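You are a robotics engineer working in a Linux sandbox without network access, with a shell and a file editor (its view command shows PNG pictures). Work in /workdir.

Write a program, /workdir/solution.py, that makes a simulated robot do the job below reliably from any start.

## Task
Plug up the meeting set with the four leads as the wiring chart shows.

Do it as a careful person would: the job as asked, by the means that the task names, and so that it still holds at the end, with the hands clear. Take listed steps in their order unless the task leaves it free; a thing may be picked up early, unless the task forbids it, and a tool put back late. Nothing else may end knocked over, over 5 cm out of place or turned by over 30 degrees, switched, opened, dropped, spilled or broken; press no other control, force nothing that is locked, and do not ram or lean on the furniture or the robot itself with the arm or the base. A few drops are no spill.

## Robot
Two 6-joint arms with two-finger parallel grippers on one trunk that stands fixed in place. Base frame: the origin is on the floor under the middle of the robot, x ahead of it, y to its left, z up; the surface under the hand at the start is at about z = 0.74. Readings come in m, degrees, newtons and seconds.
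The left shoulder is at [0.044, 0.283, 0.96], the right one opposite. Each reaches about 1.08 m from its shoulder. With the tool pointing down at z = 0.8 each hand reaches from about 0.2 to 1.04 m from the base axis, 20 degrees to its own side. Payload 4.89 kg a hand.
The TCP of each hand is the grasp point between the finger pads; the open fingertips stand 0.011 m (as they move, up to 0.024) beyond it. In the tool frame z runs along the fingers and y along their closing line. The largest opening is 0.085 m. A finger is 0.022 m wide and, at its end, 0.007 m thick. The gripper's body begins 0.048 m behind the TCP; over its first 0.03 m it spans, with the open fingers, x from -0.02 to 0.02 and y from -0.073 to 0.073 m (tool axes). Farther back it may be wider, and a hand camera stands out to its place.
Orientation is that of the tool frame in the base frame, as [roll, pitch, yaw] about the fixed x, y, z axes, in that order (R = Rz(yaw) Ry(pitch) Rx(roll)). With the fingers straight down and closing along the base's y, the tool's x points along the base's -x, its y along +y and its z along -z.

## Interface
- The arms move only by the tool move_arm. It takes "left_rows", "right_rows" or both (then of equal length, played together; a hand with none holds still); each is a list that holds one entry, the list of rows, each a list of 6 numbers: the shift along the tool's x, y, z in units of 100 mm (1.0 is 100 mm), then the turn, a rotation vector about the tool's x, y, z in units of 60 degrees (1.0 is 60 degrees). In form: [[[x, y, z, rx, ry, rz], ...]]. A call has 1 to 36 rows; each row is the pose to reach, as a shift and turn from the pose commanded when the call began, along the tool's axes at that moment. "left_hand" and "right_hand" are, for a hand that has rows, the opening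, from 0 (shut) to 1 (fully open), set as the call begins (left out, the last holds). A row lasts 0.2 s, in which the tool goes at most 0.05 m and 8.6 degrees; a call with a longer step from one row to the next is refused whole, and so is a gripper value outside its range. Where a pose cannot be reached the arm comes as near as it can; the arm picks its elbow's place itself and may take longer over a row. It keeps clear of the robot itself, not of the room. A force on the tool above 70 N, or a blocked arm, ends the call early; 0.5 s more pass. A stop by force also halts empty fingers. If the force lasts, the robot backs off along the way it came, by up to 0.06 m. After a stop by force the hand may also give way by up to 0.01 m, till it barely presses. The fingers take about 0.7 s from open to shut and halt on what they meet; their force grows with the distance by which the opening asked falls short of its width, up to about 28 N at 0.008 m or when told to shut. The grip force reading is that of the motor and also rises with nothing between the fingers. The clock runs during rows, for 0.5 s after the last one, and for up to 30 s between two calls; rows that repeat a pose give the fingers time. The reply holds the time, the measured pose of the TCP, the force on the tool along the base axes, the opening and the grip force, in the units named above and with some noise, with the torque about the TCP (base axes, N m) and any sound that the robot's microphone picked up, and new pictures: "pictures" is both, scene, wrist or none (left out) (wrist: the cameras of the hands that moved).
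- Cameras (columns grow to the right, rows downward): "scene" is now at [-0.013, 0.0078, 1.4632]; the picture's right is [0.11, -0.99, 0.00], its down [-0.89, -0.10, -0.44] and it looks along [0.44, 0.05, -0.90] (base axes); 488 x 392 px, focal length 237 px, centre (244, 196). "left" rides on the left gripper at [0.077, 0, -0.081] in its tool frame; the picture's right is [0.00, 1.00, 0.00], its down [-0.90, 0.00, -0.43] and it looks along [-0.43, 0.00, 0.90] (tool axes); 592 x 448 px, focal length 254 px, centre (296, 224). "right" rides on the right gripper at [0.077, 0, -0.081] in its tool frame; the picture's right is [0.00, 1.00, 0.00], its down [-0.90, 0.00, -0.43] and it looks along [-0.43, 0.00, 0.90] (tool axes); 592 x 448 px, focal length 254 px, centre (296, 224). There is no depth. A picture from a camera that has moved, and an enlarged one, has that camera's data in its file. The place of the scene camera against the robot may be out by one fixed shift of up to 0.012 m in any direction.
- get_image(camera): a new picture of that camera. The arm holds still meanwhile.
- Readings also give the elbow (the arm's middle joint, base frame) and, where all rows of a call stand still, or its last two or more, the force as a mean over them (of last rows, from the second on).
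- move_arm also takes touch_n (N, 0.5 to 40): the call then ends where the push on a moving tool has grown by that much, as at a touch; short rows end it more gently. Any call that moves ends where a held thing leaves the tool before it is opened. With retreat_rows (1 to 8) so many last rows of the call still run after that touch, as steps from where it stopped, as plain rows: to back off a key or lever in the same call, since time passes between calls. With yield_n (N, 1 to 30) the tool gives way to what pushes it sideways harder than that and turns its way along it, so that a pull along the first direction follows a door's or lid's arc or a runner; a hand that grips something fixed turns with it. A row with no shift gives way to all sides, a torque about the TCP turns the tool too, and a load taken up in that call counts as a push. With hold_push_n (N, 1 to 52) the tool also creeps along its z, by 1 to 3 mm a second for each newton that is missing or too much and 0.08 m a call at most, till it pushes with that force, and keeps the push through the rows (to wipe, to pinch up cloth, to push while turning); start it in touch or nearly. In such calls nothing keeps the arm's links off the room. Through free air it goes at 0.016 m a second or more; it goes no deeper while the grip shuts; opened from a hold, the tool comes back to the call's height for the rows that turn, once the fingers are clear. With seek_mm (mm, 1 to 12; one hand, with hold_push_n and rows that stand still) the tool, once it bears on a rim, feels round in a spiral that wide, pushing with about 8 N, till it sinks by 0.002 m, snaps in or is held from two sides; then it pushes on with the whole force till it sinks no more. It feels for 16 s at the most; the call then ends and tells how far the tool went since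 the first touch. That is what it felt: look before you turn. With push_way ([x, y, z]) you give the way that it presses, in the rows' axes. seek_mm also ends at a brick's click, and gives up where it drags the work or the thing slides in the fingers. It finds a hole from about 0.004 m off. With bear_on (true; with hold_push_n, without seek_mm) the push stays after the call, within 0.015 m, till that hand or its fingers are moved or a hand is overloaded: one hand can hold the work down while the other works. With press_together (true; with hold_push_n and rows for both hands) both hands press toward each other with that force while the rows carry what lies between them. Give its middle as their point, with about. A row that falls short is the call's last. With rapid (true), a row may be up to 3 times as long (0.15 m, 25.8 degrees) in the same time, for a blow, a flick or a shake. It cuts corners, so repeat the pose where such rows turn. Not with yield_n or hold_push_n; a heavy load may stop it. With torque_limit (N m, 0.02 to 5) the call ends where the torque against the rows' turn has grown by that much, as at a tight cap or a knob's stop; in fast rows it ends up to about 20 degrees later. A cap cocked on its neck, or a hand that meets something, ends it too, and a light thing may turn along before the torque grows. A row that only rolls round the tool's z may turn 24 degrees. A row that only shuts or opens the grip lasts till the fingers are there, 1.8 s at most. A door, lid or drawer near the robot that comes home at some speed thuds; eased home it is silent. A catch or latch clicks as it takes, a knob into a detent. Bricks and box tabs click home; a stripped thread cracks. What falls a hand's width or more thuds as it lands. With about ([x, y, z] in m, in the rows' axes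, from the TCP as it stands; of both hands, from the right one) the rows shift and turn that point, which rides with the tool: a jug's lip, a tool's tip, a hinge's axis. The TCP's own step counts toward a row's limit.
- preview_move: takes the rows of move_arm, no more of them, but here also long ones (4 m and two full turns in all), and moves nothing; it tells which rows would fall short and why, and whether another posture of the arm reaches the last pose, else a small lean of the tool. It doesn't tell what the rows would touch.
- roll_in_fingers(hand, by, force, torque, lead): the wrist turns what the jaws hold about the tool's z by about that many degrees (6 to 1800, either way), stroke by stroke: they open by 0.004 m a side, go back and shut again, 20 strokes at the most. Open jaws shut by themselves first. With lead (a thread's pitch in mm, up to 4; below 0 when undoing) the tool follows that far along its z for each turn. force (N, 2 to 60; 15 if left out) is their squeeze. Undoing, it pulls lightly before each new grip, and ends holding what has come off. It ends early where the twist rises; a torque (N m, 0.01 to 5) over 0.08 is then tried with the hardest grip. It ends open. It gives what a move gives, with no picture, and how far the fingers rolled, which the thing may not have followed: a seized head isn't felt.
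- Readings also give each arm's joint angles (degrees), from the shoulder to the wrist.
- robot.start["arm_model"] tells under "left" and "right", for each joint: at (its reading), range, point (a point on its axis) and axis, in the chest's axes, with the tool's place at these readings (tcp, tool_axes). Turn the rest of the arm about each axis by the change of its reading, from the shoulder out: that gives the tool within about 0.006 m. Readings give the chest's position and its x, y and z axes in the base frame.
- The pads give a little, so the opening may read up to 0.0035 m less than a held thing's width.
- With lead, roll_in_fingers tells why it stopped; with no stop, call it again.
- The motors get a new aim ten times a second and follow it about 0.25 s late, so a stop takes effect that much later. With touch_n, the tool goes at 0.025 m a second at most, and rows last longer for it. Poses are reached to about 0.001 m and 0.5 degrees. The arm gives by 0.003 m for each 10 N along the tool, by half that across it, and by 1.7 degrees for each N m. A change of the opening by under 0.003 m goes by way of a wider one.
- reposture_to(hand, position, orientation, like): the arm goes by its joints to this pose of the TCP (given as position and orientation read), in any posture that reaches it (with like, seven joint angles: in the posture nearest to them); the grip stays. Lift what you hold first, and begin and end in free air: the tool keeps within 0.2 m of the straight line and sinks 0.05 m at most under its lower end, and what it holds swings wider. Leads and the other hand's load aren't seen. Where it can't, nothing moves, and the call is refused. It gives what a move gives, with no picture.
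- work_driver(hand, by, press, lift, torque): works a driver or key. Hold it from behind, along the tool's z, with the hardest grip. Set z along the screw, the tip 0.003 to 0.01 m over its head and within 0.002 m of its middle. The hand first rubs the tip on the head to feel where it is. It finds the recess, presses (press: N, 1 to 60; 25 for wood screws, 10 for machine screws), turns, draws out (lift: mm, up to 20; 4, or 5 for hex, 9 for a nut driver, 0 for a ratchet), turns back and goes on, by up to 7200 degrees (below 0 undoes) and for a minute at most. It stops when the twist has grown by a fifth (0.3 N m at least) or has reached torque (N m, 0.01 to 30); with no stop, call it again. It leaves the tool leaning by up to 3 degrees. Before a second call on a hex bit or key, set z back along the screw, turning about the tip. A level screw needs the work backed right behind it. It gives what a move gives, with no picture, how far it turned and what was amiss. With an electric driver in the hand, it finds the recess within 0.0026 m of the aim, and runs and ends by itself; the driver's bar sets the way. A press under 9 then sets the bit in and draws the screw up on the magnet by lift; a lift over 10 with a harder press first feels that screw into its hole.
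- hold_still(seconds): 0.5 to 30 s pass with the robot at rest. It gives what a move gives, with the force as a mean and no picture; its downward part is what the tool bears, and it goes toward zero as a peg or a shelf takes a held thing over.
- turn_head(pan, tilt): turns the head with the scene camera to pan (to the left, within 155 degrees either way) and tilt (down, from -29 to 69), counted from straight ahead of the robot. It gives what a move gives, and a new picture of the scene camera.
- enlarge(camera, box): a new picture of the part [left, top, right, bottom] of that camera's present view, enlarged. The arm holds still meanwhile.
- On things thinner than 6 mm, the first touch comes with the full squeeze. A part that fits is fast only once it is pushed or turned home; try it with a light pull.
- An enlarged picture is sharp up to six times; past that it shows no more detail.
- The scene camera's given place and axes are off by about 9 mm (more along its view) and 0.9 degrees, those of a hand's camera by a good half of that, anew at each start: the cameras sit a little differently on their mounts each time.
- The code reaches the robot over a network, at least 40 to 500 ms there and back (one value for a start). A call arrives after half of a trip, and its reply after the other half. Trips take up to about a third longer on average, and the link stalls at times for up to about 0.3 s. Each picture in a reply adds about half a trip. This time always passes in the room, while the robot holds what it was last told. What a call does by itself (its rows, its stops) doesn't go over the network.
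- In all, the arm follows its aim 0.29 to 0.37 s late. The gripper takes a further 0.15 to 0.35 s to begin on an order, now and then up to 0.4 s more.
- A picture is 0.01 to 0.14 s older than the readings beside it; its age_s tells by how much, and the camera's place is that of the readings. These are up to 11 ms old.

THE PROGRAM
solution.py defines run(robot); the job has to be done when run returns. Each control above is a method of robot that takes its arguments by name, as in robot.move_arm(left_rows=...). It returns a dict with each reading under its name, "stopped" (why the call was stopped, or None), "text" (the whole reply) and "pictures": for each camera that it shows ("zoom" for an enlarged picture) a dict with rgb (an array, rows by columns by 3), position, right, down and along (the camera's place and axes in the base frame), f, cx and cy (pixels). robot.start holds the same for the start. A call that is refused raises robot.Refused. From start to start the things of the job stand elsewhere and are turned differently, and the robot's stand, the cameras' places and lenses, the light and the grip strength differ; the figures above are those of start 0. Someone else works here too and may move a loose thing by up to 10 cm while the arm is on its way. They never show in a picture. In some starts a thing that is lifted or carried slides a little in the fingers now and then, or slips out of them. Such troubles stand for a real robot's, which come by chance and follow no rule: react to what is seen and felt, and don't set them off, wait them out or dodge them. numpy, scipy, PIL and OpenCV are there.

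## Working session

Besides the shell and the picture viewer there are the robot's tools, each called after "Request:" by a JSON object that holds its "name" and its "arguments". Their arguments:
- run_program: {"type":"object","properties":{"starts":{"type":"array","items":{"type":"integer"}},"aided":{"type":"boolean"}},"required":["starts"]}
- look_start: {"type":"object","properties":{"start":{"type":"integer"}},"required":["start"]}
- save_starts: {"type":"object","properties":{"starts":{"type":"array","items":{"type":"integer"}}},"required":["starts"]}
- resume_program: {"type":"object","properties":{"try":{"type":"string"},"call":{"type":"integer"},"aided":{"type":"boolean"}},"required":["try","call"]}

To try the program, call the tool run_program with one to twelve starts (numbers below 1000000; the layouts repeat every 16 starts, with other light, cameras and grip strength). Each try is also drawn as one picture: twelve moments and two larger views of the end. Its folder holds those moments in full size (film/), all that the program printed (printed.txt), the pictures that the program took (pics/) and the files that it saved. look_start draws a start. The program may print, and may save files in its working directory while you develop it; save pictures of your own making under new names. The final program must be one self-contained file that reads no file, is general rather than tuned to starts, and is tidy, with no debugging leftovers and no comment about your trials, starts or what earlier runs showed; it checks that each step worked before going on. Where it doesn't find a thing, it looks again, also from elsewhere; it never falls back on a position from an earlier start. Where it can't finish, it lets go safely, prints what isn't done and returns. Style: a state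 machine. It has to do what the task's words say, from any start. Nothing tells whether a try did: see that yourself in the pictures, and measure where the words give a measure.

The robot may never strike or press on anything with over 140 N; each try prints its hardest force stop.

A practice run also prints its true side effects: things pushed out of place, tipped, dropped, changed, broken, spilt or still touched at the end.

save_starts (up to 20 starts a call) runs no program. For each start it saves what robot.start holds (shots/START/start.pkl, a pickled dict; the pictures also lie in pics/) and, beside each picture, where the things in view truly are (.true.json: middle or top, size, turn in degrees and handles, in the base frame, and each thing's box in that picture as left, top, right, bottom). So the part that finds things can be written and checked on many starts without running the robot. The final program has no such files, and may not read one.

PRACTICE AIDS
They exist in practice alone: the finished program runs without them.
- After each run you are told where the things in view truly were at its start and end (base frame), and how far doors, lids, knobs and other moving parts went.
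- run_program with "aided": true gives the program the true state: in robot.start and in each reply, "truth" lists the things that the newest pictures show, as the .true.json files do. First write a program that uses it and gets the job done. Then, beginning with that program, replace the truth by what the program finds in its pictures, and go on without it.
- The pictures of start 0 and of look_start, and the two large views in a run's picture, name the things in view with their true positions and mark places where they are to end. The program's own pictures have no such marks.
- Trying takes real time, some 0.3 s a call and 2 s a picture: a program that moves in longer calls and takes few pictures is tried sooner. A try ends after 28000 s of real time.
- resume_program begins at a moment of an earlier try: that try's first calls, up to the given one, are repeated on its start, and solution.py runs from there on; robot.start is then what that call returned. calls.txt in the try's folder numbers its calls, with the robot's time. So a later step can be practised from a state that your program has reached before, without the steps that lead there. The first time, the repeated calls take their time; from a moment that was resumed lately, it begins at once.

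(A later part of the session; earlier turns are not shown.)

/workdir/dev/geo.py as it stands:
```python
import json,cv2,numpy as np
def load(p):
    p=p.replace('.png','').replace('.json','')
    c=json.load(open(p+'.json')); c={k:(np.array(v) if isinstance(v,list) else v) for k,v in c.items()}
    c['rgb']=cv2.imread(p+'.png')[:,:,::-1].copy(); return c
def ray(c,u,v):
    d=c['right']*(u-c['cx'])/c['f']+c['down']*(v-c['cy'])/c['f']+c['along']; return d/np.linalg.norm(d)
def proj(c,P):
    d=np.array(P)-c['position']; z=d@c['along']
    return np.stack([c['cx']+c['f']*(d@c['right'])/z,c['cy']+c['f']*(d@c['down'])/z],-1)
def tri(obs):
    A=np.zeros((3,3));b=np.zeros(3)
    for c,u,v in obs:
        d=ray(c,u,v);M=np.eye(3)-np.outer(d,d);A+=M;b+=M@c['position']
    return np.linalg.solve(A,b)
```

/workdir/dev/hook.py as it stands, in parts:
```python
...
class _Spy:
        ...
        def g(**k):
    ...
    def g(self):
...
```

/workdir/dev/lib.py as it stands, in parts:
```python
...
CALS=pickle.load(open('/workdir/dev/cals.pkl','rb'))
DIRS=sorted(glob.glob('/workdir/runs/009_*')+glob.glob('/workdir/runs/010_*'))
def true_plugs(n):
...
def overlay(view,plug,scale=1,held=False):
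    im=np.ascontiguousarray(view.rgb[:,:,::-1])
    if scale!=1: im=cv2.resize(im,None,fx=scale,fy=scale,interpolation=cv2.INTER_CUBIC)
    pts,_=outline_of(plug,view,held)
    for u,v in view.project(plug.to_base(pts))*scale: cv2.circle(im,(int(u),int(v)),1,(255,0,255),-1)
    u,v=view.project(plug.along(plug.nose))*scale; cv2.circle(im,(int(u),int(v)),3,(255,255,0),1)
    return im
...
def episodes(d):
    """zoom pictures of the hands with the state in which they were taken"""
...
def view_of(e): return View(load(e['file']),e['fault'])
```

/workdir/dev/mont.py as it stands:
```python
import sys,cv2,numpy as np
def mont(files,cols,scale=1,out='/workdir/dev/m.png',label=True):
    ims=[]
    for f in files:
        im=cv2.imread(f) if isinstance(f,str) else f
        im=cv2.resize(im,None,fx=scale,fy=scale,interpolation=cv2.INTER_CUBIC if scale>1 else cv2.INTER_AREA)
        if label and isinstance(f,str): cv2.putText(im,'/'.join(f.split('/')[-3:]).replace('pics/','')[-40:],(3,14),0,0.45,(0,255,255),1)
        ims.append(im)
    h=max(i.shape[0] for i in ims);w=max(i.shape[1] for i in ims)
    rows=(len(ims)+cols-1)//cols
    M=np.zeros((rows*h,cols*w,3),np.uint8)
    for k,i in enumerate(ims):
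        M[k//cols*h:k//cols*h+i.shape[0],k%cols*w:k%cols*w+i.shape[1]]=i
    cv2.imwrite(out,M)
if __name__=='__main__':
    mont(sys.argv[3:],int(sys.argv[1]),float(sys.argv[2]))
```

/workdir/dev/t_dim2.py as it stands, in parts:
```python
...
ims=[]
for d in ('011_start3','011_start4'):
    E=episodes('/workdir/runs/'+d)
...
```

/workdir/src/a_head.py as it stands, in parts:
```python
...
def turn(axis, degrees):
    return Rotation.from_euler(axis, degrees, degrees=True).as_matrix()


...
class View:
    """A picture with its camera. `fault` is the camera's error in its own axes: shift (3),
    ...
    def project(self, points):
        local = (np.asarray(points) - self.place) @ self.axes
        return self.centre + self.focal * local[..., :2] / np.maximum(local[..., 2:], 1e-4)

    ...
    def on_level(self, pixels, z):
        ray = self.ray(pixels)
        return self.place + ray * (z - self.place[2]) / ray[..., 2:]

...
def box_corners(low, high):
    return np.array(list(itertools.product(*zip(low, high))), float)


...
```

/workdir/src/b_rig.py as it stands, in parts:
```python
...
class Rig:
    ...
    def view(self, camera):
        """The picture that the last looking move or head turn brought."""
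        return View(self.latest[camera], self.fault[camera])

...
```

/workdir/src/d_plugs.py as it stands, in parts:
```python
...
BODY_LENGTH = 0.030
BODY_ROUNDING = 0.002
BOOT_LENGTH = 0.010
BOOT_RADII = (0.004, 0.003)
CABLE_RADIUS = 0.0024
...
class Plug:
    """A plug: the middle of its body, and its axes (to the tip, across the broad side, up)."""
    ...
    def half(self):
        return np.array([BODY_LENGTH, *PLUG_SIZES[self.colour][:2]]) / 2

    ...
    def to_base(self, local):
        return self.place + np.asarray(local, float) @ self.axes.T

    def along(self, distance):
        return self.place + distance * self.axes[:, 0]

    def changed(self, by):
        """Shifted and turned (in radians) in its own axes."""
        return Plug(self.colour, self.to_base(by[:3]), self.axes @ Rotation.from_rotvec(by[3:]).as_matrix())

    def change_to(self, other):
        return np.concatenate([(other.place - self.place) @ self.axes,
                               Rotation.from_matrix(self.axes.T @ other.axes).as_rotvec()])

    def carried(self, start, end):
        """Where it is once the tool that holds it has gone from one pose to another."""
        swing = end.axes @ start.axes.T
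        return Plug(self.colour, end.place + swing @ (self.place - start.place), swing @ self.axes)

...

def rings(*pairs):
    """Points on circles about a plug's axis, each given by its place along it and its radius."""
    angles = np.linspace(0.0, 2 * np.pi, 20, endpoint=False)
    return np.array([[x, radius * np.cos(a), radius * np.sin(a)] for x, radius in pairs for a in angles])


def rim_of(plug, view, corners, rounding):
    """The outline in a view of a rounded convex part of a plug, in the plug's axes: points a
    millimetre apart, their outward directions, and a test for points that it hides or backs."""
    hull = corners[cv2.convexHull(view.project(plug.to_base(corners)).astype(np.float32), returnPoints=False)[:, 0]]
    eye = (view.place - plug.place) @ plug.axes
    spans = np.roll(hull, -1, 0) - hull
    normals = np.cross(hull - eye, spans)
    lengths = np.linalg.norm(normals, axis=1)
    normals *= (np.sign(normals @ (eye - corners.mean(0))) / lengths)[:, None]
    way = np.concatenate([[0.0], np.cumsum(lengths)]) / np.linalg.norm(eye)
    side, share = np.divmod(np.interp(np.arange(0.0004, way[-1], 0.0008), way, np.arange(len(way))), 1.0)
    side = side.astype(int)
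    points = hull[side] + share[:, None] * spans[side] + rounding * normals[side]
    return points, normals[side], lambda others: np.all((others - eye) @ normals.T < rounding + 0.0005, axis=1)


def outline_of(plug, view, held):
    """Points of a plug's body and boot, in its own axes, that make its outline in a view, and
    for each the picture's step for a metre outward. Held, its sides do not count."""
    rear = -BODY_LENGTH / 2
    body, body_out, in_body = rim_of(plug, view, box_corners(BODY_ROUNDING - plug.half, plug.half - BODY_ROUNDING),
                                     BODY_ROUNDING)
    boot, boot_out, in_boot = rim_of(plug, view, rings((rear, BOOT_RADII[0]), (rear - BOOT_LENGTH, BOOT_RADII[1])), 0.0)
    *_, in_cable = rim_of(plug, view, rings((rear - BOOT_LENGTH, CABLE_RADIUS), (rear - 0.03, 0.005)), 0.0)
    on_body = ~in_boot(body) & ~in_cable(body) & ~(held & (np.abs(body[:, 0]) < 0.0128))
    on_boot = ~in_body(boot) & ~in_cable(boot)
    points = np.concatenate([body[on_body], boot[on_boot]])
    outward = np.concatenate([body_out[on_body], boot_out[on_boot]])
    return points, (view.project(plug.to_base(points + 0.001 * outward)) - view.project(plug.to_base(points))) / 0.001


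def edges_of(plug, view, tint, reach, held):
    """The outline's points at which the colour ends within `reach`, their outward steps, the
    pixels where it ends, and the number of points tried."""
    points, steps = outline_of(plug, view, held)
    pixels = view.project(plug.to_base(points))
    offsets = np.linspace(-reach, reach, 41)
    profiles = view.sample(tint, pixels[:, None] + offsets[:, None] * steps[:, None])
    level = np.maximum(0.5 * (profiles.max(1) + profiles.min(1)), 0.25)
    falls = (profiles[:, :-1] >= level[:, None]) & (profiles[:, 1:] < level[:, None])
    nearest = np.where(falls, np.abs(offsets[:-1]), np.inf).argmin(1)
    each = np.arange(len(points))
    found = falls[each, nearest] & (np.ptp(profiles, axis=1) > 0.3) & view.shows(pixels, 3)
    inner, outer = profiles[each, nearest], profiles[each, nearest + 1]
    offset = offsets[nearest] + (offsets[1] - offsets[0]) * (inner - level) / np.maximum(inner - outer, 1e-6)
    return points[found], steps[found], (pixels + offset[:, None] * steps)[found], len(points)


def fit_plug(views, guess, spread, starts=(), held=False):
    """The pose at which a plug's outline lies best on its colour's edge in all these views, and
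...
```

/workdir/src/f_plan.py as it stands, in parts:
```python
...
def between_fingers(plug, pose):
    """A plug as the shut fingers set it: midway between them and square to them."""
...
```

View /workdir/dev/m.png

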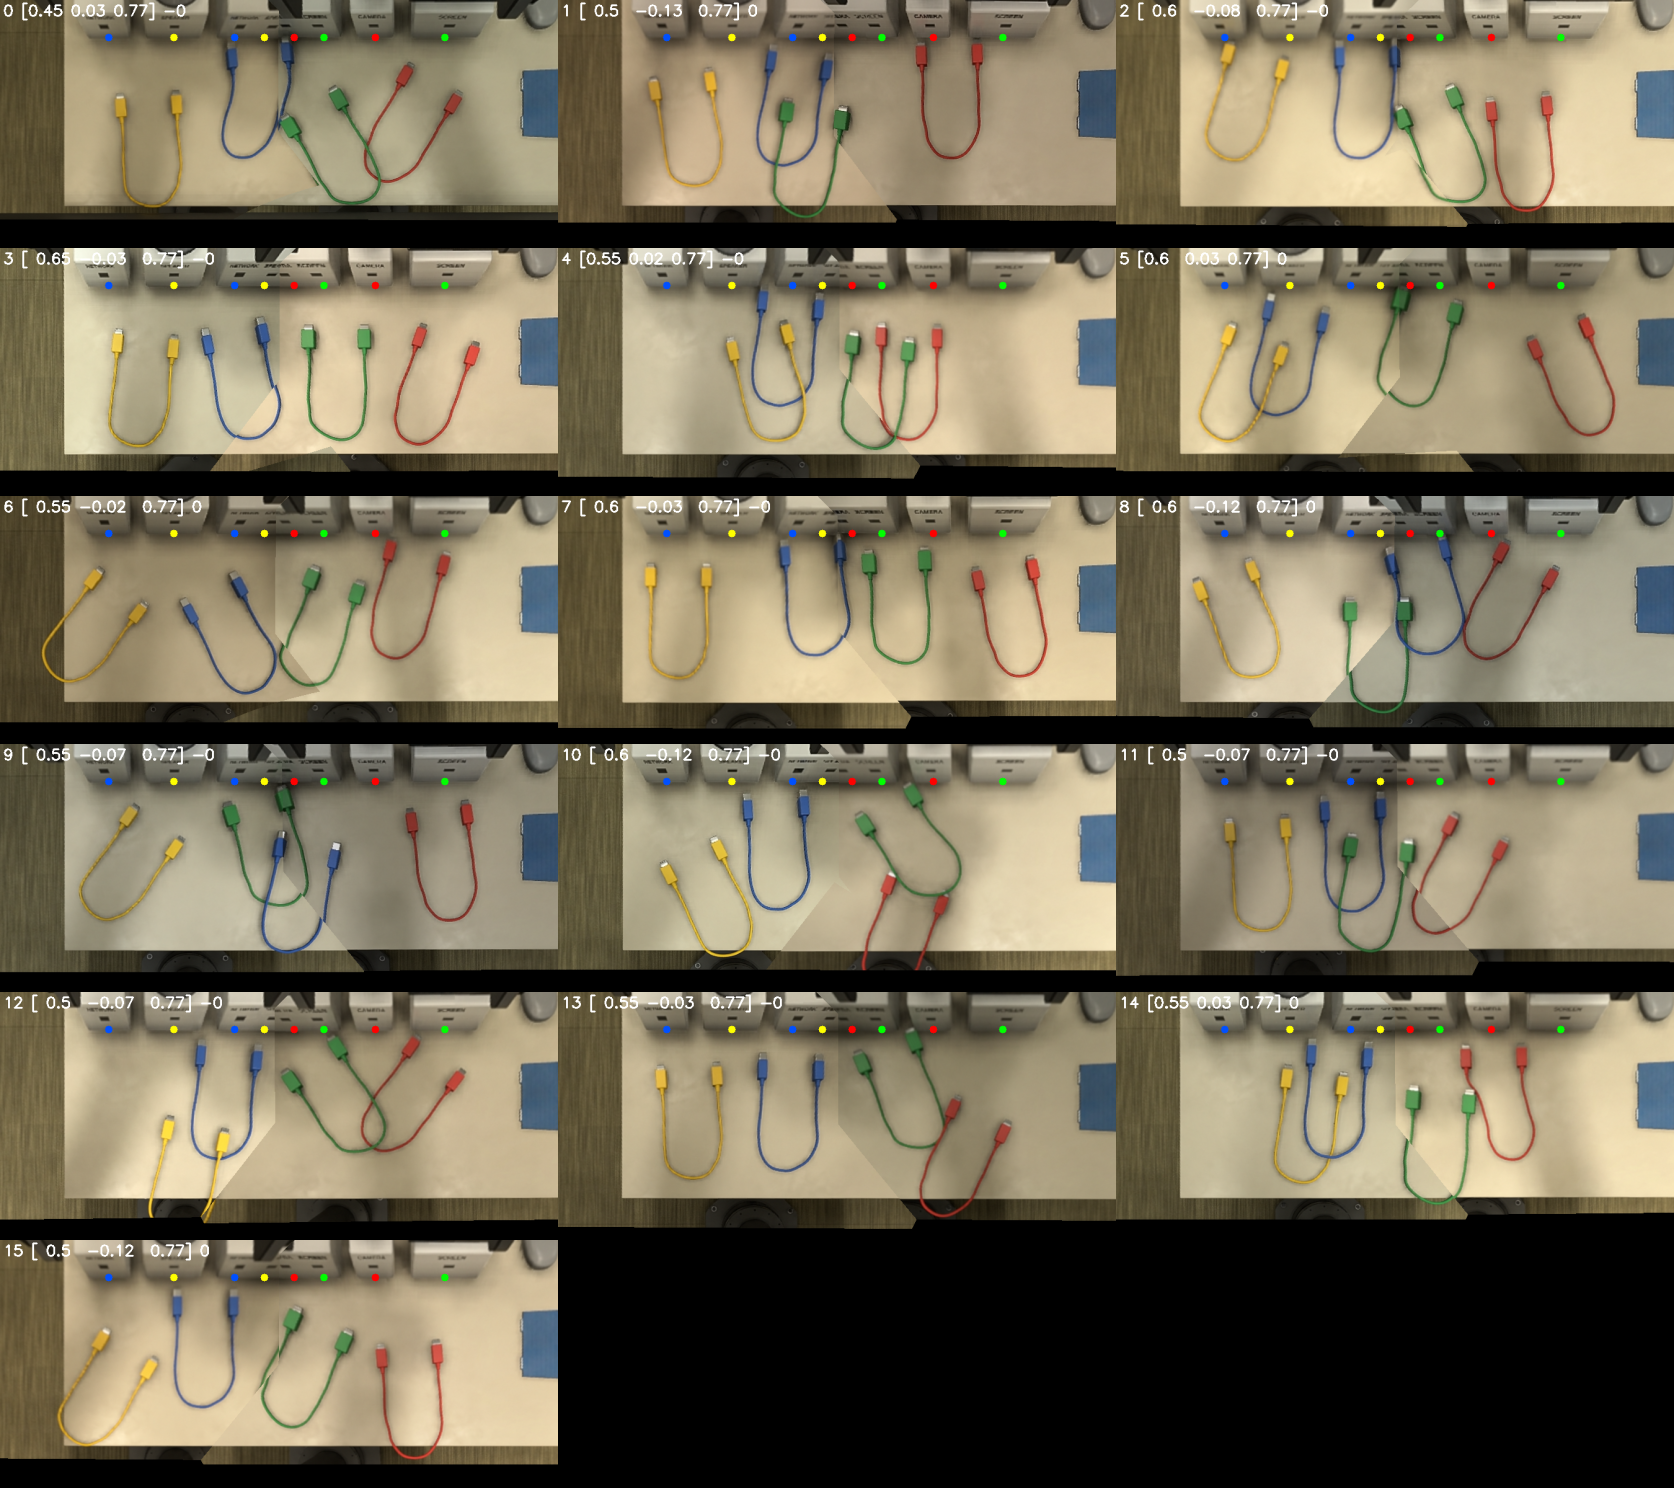

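```bash
cd /workdir && python3 - <<'EOF'
import re
s=open('src/d_plugs.py').read()
s=s.replace("BOOT_RADII = (0.004, 0.003)","BOOT_RADII = (0.00425, 0.00305)")
a=s.index("def rings(");b=s.index("def edges_of(")
s=s[:a]+'''def rings(*pairs):
    """Points on circles about a plug's axis, each given by its place along it and its radius."""
    angles = np.linspace(0.0, 2 * np.pi, 24, endpoint=False)
    return np.array([[x, radius * np.cos(a), radius * np.sin(a)] for x, radius in pairs for a in angles])


BALL = rings(*((np.sin(a), np.cos(a)) for a in np.radians(np.arange(-90, 91, 22.5))))


def rim_of(plug, view, points):
    """The outline in a view of a convex part of a plug, in the plug's axes: points along it,
    their outward directions, and a test for points that the part hides or backs."""
    hull = points[cv2.convexHull(view.project(plug.to_base(points)).astype(np.float32), returnPoints=False)[:, 0]]
    eye = (view.place - plug.place) @ plug.axes
    spans = np.roll(hull, -1, 0) - hull
    normals = np.cross(hull - eye, spans)
    lengths = np.linalg.norm(normals, axis=1) + 1e-15
    normals *= (np.sign(normals @ (eye - points.mean(0))) / lengths)[:, None]
    way = np.concatenate([[0.0], np.cumsum(lengths)]) / np.linalg.norm(eye)
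    side, share = np.divmod(np.interp(np.arange(0.0003, way[-1], 0.0006), way, np.arange(len(way))), 1.0)
    side = side.astype(int)
    return (hull[side] + share[:, None] * spans[side], normals[side],
            lambda others: np.all((others - eye) @ normals.T < 0.0003, axis=1))


def outline_of(plug, view, held):
    """Points of a plug's body and boot, in its own axes, that make its outline in a view, and
    for each the picture's step for a metre outward. Held, its sides do not count."""
    rear = -BODY_LENGTH / 2
    corners = box_corners(BODY_ROUNDING - plug.half, plug.half - BODY_ROUNDING)
    body, body_out, in_body = rim_of(plug, view, (corners[:, None] + BODY_ROUNDING * BALL).reshape(-1, 3))
    boot, boot_out, in_boot = rim_of(plug, view, rings((rear, BOOT_RADII[0]), (rear - BOOT_LENGTH, BOOT_RADII[1])))
    *_, in_cable = rim_of(plug, view, rings((rear - BOOT_LENGTH, CABLE_RADIUS), (rear - 0.03, 0.004)))
    on_body = ~in_boot(body) & ~in_cable(body) & ~(held & (np.abs(body[:, 0]) < 0.0128))
    on_boot = ~in_body(boot) & ~in_cable(boot)
    points = np.concatenate([body[on_body], boot[on_boot]])
    outward = np.concatenate([body_out[on_body], boot_out[on_boot]])
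    return points, (view.project(plug.to_base(points + 0.001 * outward)) - view.project(plug.to_base(points))) / 0.001


'''+s[b:]
open('src/d_plugs.py','w').write(s)
EOF
cd dev && cat > t_hand.py <<'EOF'
from lib import *
ims=[]
for d in ('011_start3','011_start4','011_start0'):
    held=None
    for e in episodes('/workdir/runs/'+d):
        if e['state']=='INSPECT' and e['plugs']: last=e['plugs'][-1]
        if e['state']=='GRASP': held=(between_fingers(last,e['pose']),e['pose'])
        if e['state'] in('GRASP','ALIGN') and held:
            v=view_of(e); g=held[0].carried(held[1],e['pose']); t0=time.time()
            p,sh=fit_plug([v],g,np.array([.003,.001,.003,.5,10,.5]),[g.changed(np.array([0,0,0,0,np.radians(a),0])) for a in (0,-20,20)],held=True)
            c=g.change_to(p); tip=(p.along(p.nose)-g.along(g.nose))@g.axes
            print(d,e['call'],e['state'][0],g.colour[0],np.round(c[:3]*1000,1),np.round(np.degrees(c[3:]),1),'tip',np.round(tip*1000,1),'%.2f %.1fs'%(sh,time.time()-t0),'dip %.1f'%p.angles[1],[t[2] for t in e['truth']])
            if e['state']=='ALIGN': ims.append(overlay(v,p,held=True)[60:400,190:410])
mont(ims[:24],8,1)
EOF
python3 t_hand.py
python3 - <<'EOF'
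import sys; sys.path.insert(0,'/workdir/dev')
from lib import *
v=View(load('/workdir/start0/pics/000_scene.png'))
print(v.on_level([[10,165],[85,75]],0.0))
EOF
grep -n -B2 -A2 pop /workdir/runs/013_start3/log.txt | cut -c1-220 | head -20
```

```text
011_start3 31 G b [ 1.9  0.  -1.5] [-0.2 -3.9  0.5] tip [1.9 0.3 0.4] 0.98 0.5s dip -1.0 [90.0, 90.0]
011_start3 33 A b [ 2.3 -0.6 -1.7] [-0.1 -4.   0.5] tip [ 2.3 -0.4  0.3] 0.98 0.4s dip -4.2 [90.0, 93.0]
011_start3 48 G g [ 0.9  0.1 -0.5] [-0.2 -0.5  0. ] tip [ 0.9  0.1 -0.3] 1.00 0.4s dip 0.2 [90.0, 90.0]
011_start3 50 A g [ 1.4  0.  -1.1] [-0.3 -0.7  0.1] tip [ 1.4  0.1 -0.8] 1.00 0.4s dip -0.4 [90.0, 90.0]
011_start3 68 G g [0.5 0.4 0.3] [-0.1 -0.2  0.1] tip [0.5 0.4 0.4] 1.00 0.4s dip -0.0 [90.0, 90.0]
011_start3 70 A g [ 1.3  0.2 -0.1] [-0.  -0.4  0. ] tip [1.3 0.2 0.1] 1.00 0.4s dip -0.6 [90.0, 91.0]
011_start3 89 G r [ 0.6  0.4 -0.3] [-0.  -1.6 -0. ] tip [0.6 0.4 0.3] 0.99 0.5s dip -0.4 [90.0, 90.0]
011_start3 91 A r [ 1.  -0.1 -0.5] [-0.1 -1.2 -0.1] tip [ 1.  -0.1  0. ] 1.00 0.4s dip -1.2 [90.0, 91.0]
011_start3 110 G y [ 2.9 -0.6 -0.9] [0.  3.1 0. ] tip [ 2.8 -0.6 -2.2] 0.98 0.5s dip -0.7 [90.0, 90.0]
011_start3 112 A y [ 2.8  0.  -0.8] [0.  3.3 0. ] tip [ 2.8  0.  -2.2] 0.99 0.6s dip 3.2 [90.0, 86.0]
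011_start3 131 G y [ 2.8  0.3 -1.3] [-0.3  2.2  0.3] tip [ 2.7  0.5 -2.2] 0.98 0.6s dip -1.1 [90.0, 87.0]
011_start3 133 A y [ 2.6 -0.3 -1.5] [-0.3  2.3  0.6] tip [ 2.5 -0.  -2.4] 0.98 0.5s dip 2.2 [87.0, 87.0]
011_start3 149 G b [ 1.  -0.2  0.3] [0.1 2.7 0.1] tip [ 1.  -0.1 -1. ] 0.98 0.5s dip -0.8 [90.0, 91.0]
011_start3 151 A b [ 1.3 -0.2 -0.2] [0.1 2.5 0. ] tip [ 1.3 -0.2 -1.4] 0.98 0.5s dip 2.8 [86.0, 91.0]
011_start3 166 G g [-0.4  0.5  0.3] [-0.  -0.1 -0.4] tip [-0.4  0.4  0.4] 1.00 0.5s dip 9.5 [90.0, 81.0]
011_start3 168 A g [ 0.4 -0.  -0.2] [ 0.2 -0.6 -0.5] tip [ 0.4 -0.2  0. ] 1.00 0.5s dip -0.6 [90.0, 90.0]
011_start3 187 G r [-0.7  1.   0.8] [-0.5  0.3 -0.6] tip [-0.7  0.7  0.6] 0.99 0.5s dip 0.5 [90.0, 90.0]
011_start3 189 A r [0.2 0.1 0.3] [-0.5 -0.2 -0.5] tip [ 0.2 -0.1  0.4] 0.99 0.5s dip 0.1 [90.0, 90.0]
011_start4 32 G y [ 2.  -0.6 -1.7] [-0.2 -2.9  0.1] tip [ 1.9 -0.6 -0.5] 0.99 0.4s dip -0.6 [90.0, 90.0]
011_start4 34 A y [ 1.6 -0.6 -1.6] [-0.2 -2.7 -0. ] tip [ 1.6 -0.6 -0.5] 0.99 0.5s dip -2.7 [92.0, 90.0]
011_start4 51 G r [ 1.3 -0.  -1. ] [-0.  -1.4  0. ] tip [ 1.3  0.  -0.4] 0.98 0.5s dip -0.7 [90.0, 90.0]
011_start4 53 A r [ 1.4 -0.1 -1.3] [-0.1 -1.6  0. ] tip [ 1.3 -0.1 -0.7] 0.98 0.5s dip -1.3 [90.0, 90.0]
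011_start4 73 G b [ 0.2 -0.7 -0.8] [-0.3 -7.5 -0. ] tip [-0.1 -0.7  2.8] 0.99 0.5s dip 0.8 [89.0, 90.0]
011_start4 75 A b [ 0.5 -1.  -2.2] [ -1.  -18.1   1.3] tip [-0.9 -0.3  6.5] 0.92 0.6s dip -18.2 [117.0, 90.0]
011_start4 93 G g [ 0.6  0.3 -0.3] [-0.2 -1.   0.1] tip [0.6 0.3 0.1] 0.99 0.4s dip 0.1 [90.0, 89.0]
011_start4 95 A g [ 1.4  0.  -0.5] [-0.2 -1.3  0.1] tip [1.4 0.1 0. ] 0.99 0.4s dip -1.1 [89.0, 90.0]
011_start4 114 G b [-0.2 -0.1 -0.1] [-0.1  0.  -0.2] tip [-0.2 -0.2 -0.1] 0.99 0.5s dip -0.3 [90.0, 90.0]
011_start4 116 A b [-0.4 -0.2  0.1] [-0.1  0.6 -0.4] tip [-0.4 -0.4 -0.2] 0.99 0.5s dip 0.6 [90.0, 90.0]
011_start4 147 G b [ 0.3 -0.8 -1.5] [-0.3 -6.8  0. ] tip [ 0.1 -0.8  1.9] 0.99 0.5s dip 1.4 [90.0, 90.0]
011_start4 149 A b [ 1.2 -0.6 -1.7] [-0.2 -7.4 -0. ] tip [ 1.  -0.6  1.9] 0.99 0.5s dip -7.1 [98.0, 90.0]
011_start4 168 G r [ 2.7 -0.1 -1.6] [-0.1 -2.2 -0.1] tip [ 2.6 -0.1 -0.7] 0.97 0.5s dip -2.9 [90.0, 90.0]
011_start4 170 A r [ 3.1  0.1 -1.6] [-0.  -2.3  0.1] tip [ 3.   0.1 -0.6] 0.98 0.5s dip -2.2 [90.0, 90.0]
011_start4 188 G g [ 0.9  0.  -0.3] [-0.1 -0.8  0.2] tip [0.9 0.1 0. ] 0.98 0.5s dip 9.5 [81.0, 90.0]
011_start4 190 A g [ 0.1  0.1 -0.5] [-0.1 -1.1  0.4] tip [ 0.1  0.3 -0. ] 0.99 0.4s dip -1.0 [91.0, 90.0]
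011_start4 208 G y [-1.6 -0.1  0.8] [-0.1 -0.2 -0.1] tip [-1.6 -0.1  0.9] 0.68 0.5s dip 1.6 [91.0, 89.0]
011_start0 31 G b [-1.2 -0.3  1.7] [-0.1  1.8  0.1] tip [-1.2 -0.3  0.9] 0.98 0.4s dip 1.2 [90.0, 90.0]
011_start0 33 A b [ 0.8 -0.1 -0.3] [-0.3 -0.4  0.3] tip [ 0.8  0.  -0.1] 0.85 0.5s dip -0.8 [90.0, 90.0]
011_start0 852 G g [0. 0. 0.] [0. 0. 0.] tip [0. 0. 0.] 0.00 0.3s dip 0.5 [90.0, 89.0]
011_start0 854 A g [9.2 2.2 1.8] [ 0.  17.7 -0.3] tip [ 8.1  2.1 -5.5] 0.54 0.6s dip 17.3 [91.0, 90.0]
011_start0 871 G g [0. 0. 0.] [0. 0. 0.] tip [0. 0. 0.] 0.00 0.2s dip 0.6 [90.0, 90.0]
011_start0 873 A g [0. 0. 0.] [0. 0. 0.] tip [0. 0. 0.] 0.00 0.3s dip 0.1 [90.0, 90.0]
011_start0 890 G r [0. 0. 0.] [0. 0. 0.] tip [0. 0. 0.] 0.00 0.2s dip 1.1 [90.0, 90.0]
011_start0 892 A r [10.6 -1.3  3.2] [-0.2  4.1 -1.1] tip [10.6 -1.7  1.5] 0.95 0.6s dip 4.3 [90.0, 91.0]
011_start0 910 G r [0. 0. 0.] [0. 0. 0.] tip [0. 0. 0.] 0.00 0.4s dip 0.2 [90.0, 90.0]
011_start0 912 A r [9.6 1.6 5.3] [-0.3 -1.2 -0.3] tip [9.6 1.4 5.8] 0.76 0.5s dip -0.9 [90.0, 89.0]
011_start0 929 G y [0. 0. 0.] [0. 0. 0.] tip [0. 0. 0.] 0.00 0.2s dip 1.9 [90.0, 90.0]
011_start0 931 A y [  5.6   0.1 -10.6] [ -0.5 -20.5   1. ] tip [ 4.1  0.6 -2.2] 0.60 0.6s dip -20.5 [90.0, 92.0]
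[[0.7792 1.8249 0.    ]
 [1.791  1.6741 0.    ]]
2-    #2 t73.4 l n11 [-23.4  71.8  20.5] [179.7, 13.9, 179.7] F[-17.7, 1.8, 1.2] w15.0 g20 touch_n=20.0 | heard: snap
3-RES blue (0, 0, 0, 0) err [ 0.  -0.1  0.1] went [20.5  0.   0.1] heard: snap
4:    #3 t75.0 l n4 [-37.7  71.2  20.1] [-179.7, 16.0, -180.0] F[1.3, -0.9, -0.3] w15.0 g20  | heard: pop
5-    #4 t76.1 l n2 [-43.6  72.   21.2] [179.8, 14.9, 179.9] F[-0.1, -0.5, -0.5] w15.0 g20 
6-    #5 t78.8 l n10 [-23.2  71.7  21.2] [179.6, 13.9, 179.8] F[-17.8, 1.2, 1.3] w15.0 g20 touch_n=20.0 | heard: snap
7-RES blue (0, 1, 0, 0) err [ 0.3  0.2 -0.2] went [20.7 -0.1 -0.2] heard: snap
8:    #6 t80.4 l n4 [-37.9  72.   21.5] [-179.8, 16.2, 179.6] F[1.1, 0.4, 0.5] w15.0 g20  | heard: pop
9-    #7 t81.5 l n2 [-43.5  71.9  19.5] [179.7, 15.2, 179.5] F[0.3, -0.1, -0.6] w15.0 g20 
10-    #8 t84.3 l n10 [-23.4  71.9  20.6] [180.0, 14.3, -180.0] F[-0.4, 0.5, -0.9] w15.0 g20 touch_n=20.0 | heard: snap | stopped in row 10 (left hand): the force on the tool changed by as much as was asked; the commande
11-RES blue (0, -1, 0, 0) err [0.4 0.1 0.1] went [20.5  0.1  1.2] heard: snap
12:    #9 t85.9 l n4 [-43.9  71.9  19. ] [-180.0, 14.9, -179.9] F[-0.5, -0.6, 0.1] w15.0 g20  | heard: pop
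13-    #10 t87.0 l n2 [-43.7  72.   23.2] [180.0, 15.4, 179.6] F[-1.0, 0.2, 0.5] w15.0 g20 
14-    #11 t89.8 l n10 [-23.1  71.5  21.5] [179.6, 13.9, 179.5] F[-16.9, 2.4, 1.7] w15.0 g20 touch_n=20.0 | heard: snap
15-RES blue (0, 2, 0, 0) err [0.2 0.2 0.8] went [20.8 -0.3 -0.9] heard: snap
16:    #12 t91.3 l n4 [-37.   72.2  22.4] [-179.9, 16.0, 180.0] F[-0.2, 0.6, -0.2] w15.0 g20  | heard: pop
17-    #13 t92.4 l n2 [-44.5  72.1  18.2] [-180.0, 15.0, 180.0] F[0.7, 1.2, 0.5] w15.0 g20 
18-    #14 t94.6 l n11 [-33.3  71.3  19.9] [179.8, 14.9, -179.9] F[1.0, 2.1, 2.8] w15.4 g20 touch_n=20.0 | stopped in row 8 (left hand): the force on the tool changed by as much as was asked; the commanded pose now li
--
22-    #17 t99.8 l n10 [-23.2  71.9  21.6] [180.0, 14.1, 179.6] F[-18.0, 1.9, -0.5] w15.1 g20 touch_n=20.0 | heard: snap
23-RES blue (0, 3, 0, 0) err [0.2 0.6 0.2] went [20.7  0.1 -1.8] heard: snap
```

View /workdir/dev/m.png

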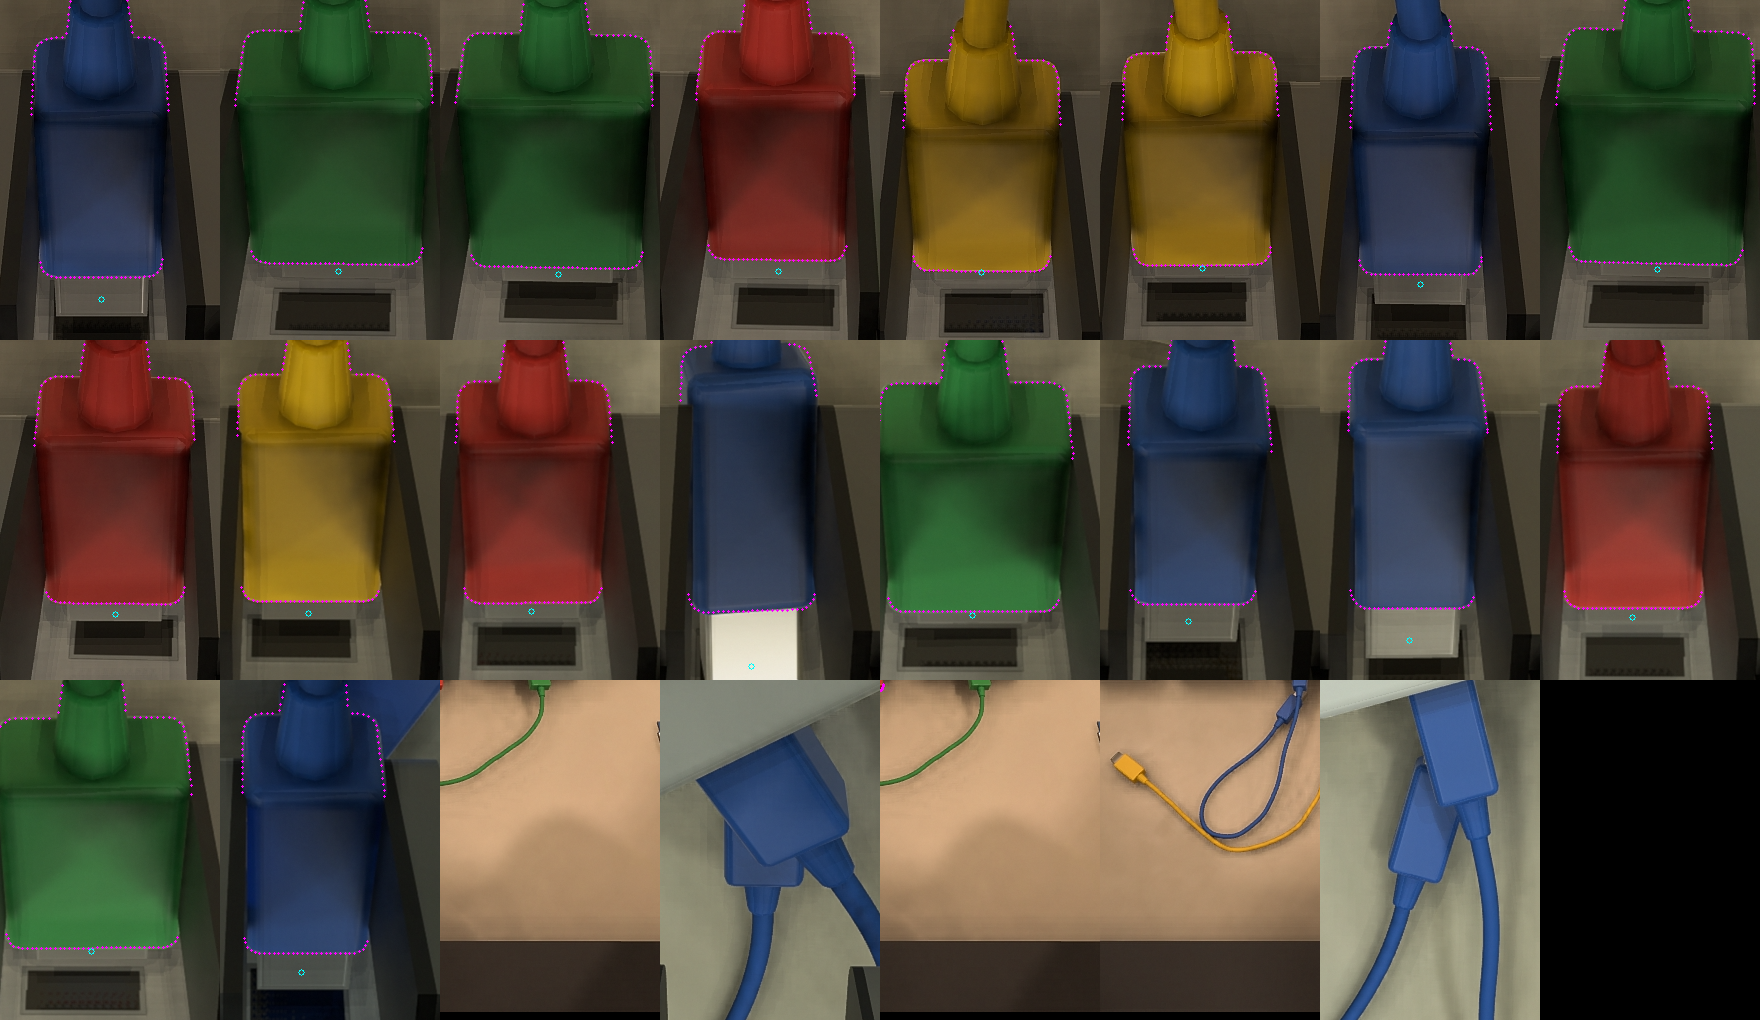

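```bash
cd /workdir/dev && cat > t_two.py <<'EOF'
from lib import *
ims=[]
for d in ('011_start3','011_start4'):
    es=episodes('/workdir/runs/'+d)
    for a,b,c in zip(es,es[1:],es[2:]):
        if a['state']==b['state']=='INSPECT' and b['plugs'] and c['state']=='GRASP':
            va,vb,vc=view_of(a),view_of(b),view_of(c); g=a['plugs'][0]
            g=Plug(g.colour,np.array([*g.place[:2],a['row'].table+g.half[2]]),turn('z',g.angles[0]))
            sp=np.array([.01,.01,.003,10,6,20]); t0=time.time()
            p1,s1=fit_plug([va],g,sp); p2,s2=fit_plug([va,vb],g,sp,[p1]); p3,s3=fit_plug([vb],g,sp,[p1])
            h,sh=fit_plug([vc],between_fingers(p2,c['pose']),np.array([.003,.001,.003,.5,10,.5]),held=True)
            f=lambda p,s:'%s %s %.2f'%(np.round((p.place-h.place)@h.axes*1000,1),np.round(p.angles-[h.angles[0],0,0],1),s)
            print(g.colour[0],f(p1,s1),'|',f(p2,s2),'|',f(p3,s3),'| held dip %.1f z %.1f'%(h.angles[1],(h.place[2]-a['row'].table-h.half[2])*1000),[t[2] for t in c['truth']])
            ims+= [overlay(va,p2),overlay(vb,p2)]
mont(ims[:32],8,0.4)
EOF
python3 t_two.py
```

```text
b [-1.8  0.1  1.3] [-0.6 -4.2  0.4] 0.98 | [-1.9 -0.1  1.3] [-0.8  1.7 -1.3] 0.85 | [-0.9 -0.4  0.1] [-0.6  0.1 -0.1] 0.99 | held dip -1.1 z -0.5 [90.0, 90.0]
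g [-0.4  0.1 -1.3] [-0.3  1.1  0.2] 0.99 | [-0.8  0.1  0.6] [-0.3  1.4  0.2] 0.94 | [ 0.6 -0.  -1.3] [-0.3 -0.9 -0.1] 0.99 | held dip 0.3 z -0.5 [90.0, 90.0]
g [-0.2  0.1 -1.7] [-0.2 -0.7  0. ] 0.98 | [-0.5  0.1 -0.2] [-0.2  0.7 -0.1] 0.96 | [ 0.4 -0.  -1.3] [-0.2 -0.5 -0.1] 1.00 | held dip -0.0 z -0.5 [90.0, 90.0]
r [-0.1 -0.3 -1.2] [ 0.3 -1.4 -0.1] 0.99 | [-0.5 -0.2  0.2] [ 0.1  1.3 -1.1] 0.98 | [ 0.2 -0.1 -0.6] [0.3 0.3 0.1] 0.99 | held dip -0.4 z -0.3 [90.0, 90.0]
y [-2.2 -0.3 -0.9] [-0.5 -0.8  0.8] 0.99 | [-2.9 -0.4  1.8] [-0.5  1.9  0.1] 0.96 | [-1.4 -0.4 -0. ] [-0.5 -0.1 -0.1] 0.99 | held dip -0.7 z -1.3 [90.0, 90.0]
y [-2.   0.  -1.1] [-0.1 -7.2 -0.2] 0.98 | [-2.7 -0.2  1.7] [-0.2  1.2 -1.4] 0.80 | [-1.  -0.4 -0.1] [-0.2 -0.6  0.2] 1.00 | held dip -1.0 z -1.3 [90.0, 87.0]
b [-1.3 -0.1  0.5] [-0.3 -3.  -0. ] 0.99 | [-1.2 -0.3  0.4] [-0.5  0.2 -1.3] 0.85 | [-0.8 -0.5 -0. ] [-0.4  0.2 -0.1] 1.00 | held dip -0.8 z -0.4 [90.0, 91.0]
g [ 1.2 -0.8 -2. ] [ 0.8  6.8 -0.2] 0.99 | [ 0.4 -0.6 -0.2] [0.7 9.9 0.3] 0.94 | [ 1.3 -0.5 -1.1] [ 0.8  8.7 -0.1] 1.00 | held dip 9.5 z 1.8 [90.0, 81.0]
r [ 0.8 -1.1 -1. ] [ 0.5  0.7 -0.3] 0.99 | [ 0.7 -1.1 -0.8] [ 0.6  0.3 -0.2] 0.99 | [ 1.  -1.1 -1.1] [ 0.6 -0.1  0. ] 1.00 | held dip 0.5 z 0.4 [90.0, 90.0]
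y [-0.8  0.5 -1.2] [0.1 3.8 0.7] 0.97 | [-1.8  0.6  1.9] [0.1 3.2 1.1] 0.87 | [ 0.   0.9 -0.6] [ 0.  -0.1  0.2] 0.99 | held dip -0.6 z -1.2 [90.0, 90.0]
r [-0.9  0.5  0.1] [0.1 2.7 0.5] 0.99 | [-1.1  0.6  0.9] [0.1 0.8 0.2] 0.98 | [-0.4  0.6  0.1] [ 0.1 -0.3 -0.3] 1.00 | held dip -0.7 z -0.8 [90.0, 90.0]
b [-0.1  0.6  0.6] [ 0.  -5.9  0.2] 0.97 | [ 0.3  0.8 -0.6] [0.3 1.6 1.6] 0.84 | [-0.   1.  -0.5] [-0.   0.9 -0. ] 0.99 | held dip 0.6 z 0.9 [89.0, 90.0]
g [-0.1  0.2 -1.4] [-0.3  1.   0.2] 0.99 | [-0.5  0.1  0.3] [-0.3  1.3 -0.1] 0.97 | [ 0.2  0.2 -0.6] [-0.3  0.3 -0.1] 1.00 | held dip 0.1 z -0.8 [90.0, 89.0]
b [-0.1  0.3  1. ] [ 0.1 -7.5  0.6] 0.97 | [ 0.2  0.2 -0.1] [ 0.3 -0.3  0. ] 0.96 | [0.1 0.1 0. ] [ 0.4 -0.1  0.4] 1.00 | held dip -0.3 z -0.2 [90.0, 90.0]
b [ 0.1  1.  -0.2] [-0.6 -6.8 -0.3] 0.97 | [-0.3  1.4  0.5] [-0.5  2.1 -0.7] 0.79 | [ 0.6  1.6 -0.7] [-0.7 -0.   0.2] 0.99 | held dip 1.3 z 0.1 [90.0, 90.0]
r [-2.4 -0.9  1.8] [0.4 5.7 0.3] 0.98 | [-2.4 -0.8  1.5] [ 0.5 -0.6  0.8] 0.94 | [-2.3 -0.6  1.4] [ 0.5 -0.6 -0.2] 0.99 | held dip -2.9 z -2.3 [90.0, 90.0]
g [ 0.1 -0.3 -1.9] [0.2 9.  0. ] 0.99 | [-1.  -0.3  0.4] [ 0.4 10.8  0.4] 0.89 | [ 0.6 -0.  -1. ] [ 0.3  9.1 -0.1] 1.00 | held dip 9.5 z 1.4 [81.0, 90.0]
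y [ 2.2 -0.7 -4.5] [-0.3 -2.1 -1.9] 0.69 | [ 1.5 -0.6 -0.7] [-0.3  2.4 -0.5] 0.64 | [ 2.1 -0.5 -1.3] [-0.1  1.9  0. ] 0.84 | held dip 1.6 z 0.3 [91.0, 89.0]
```

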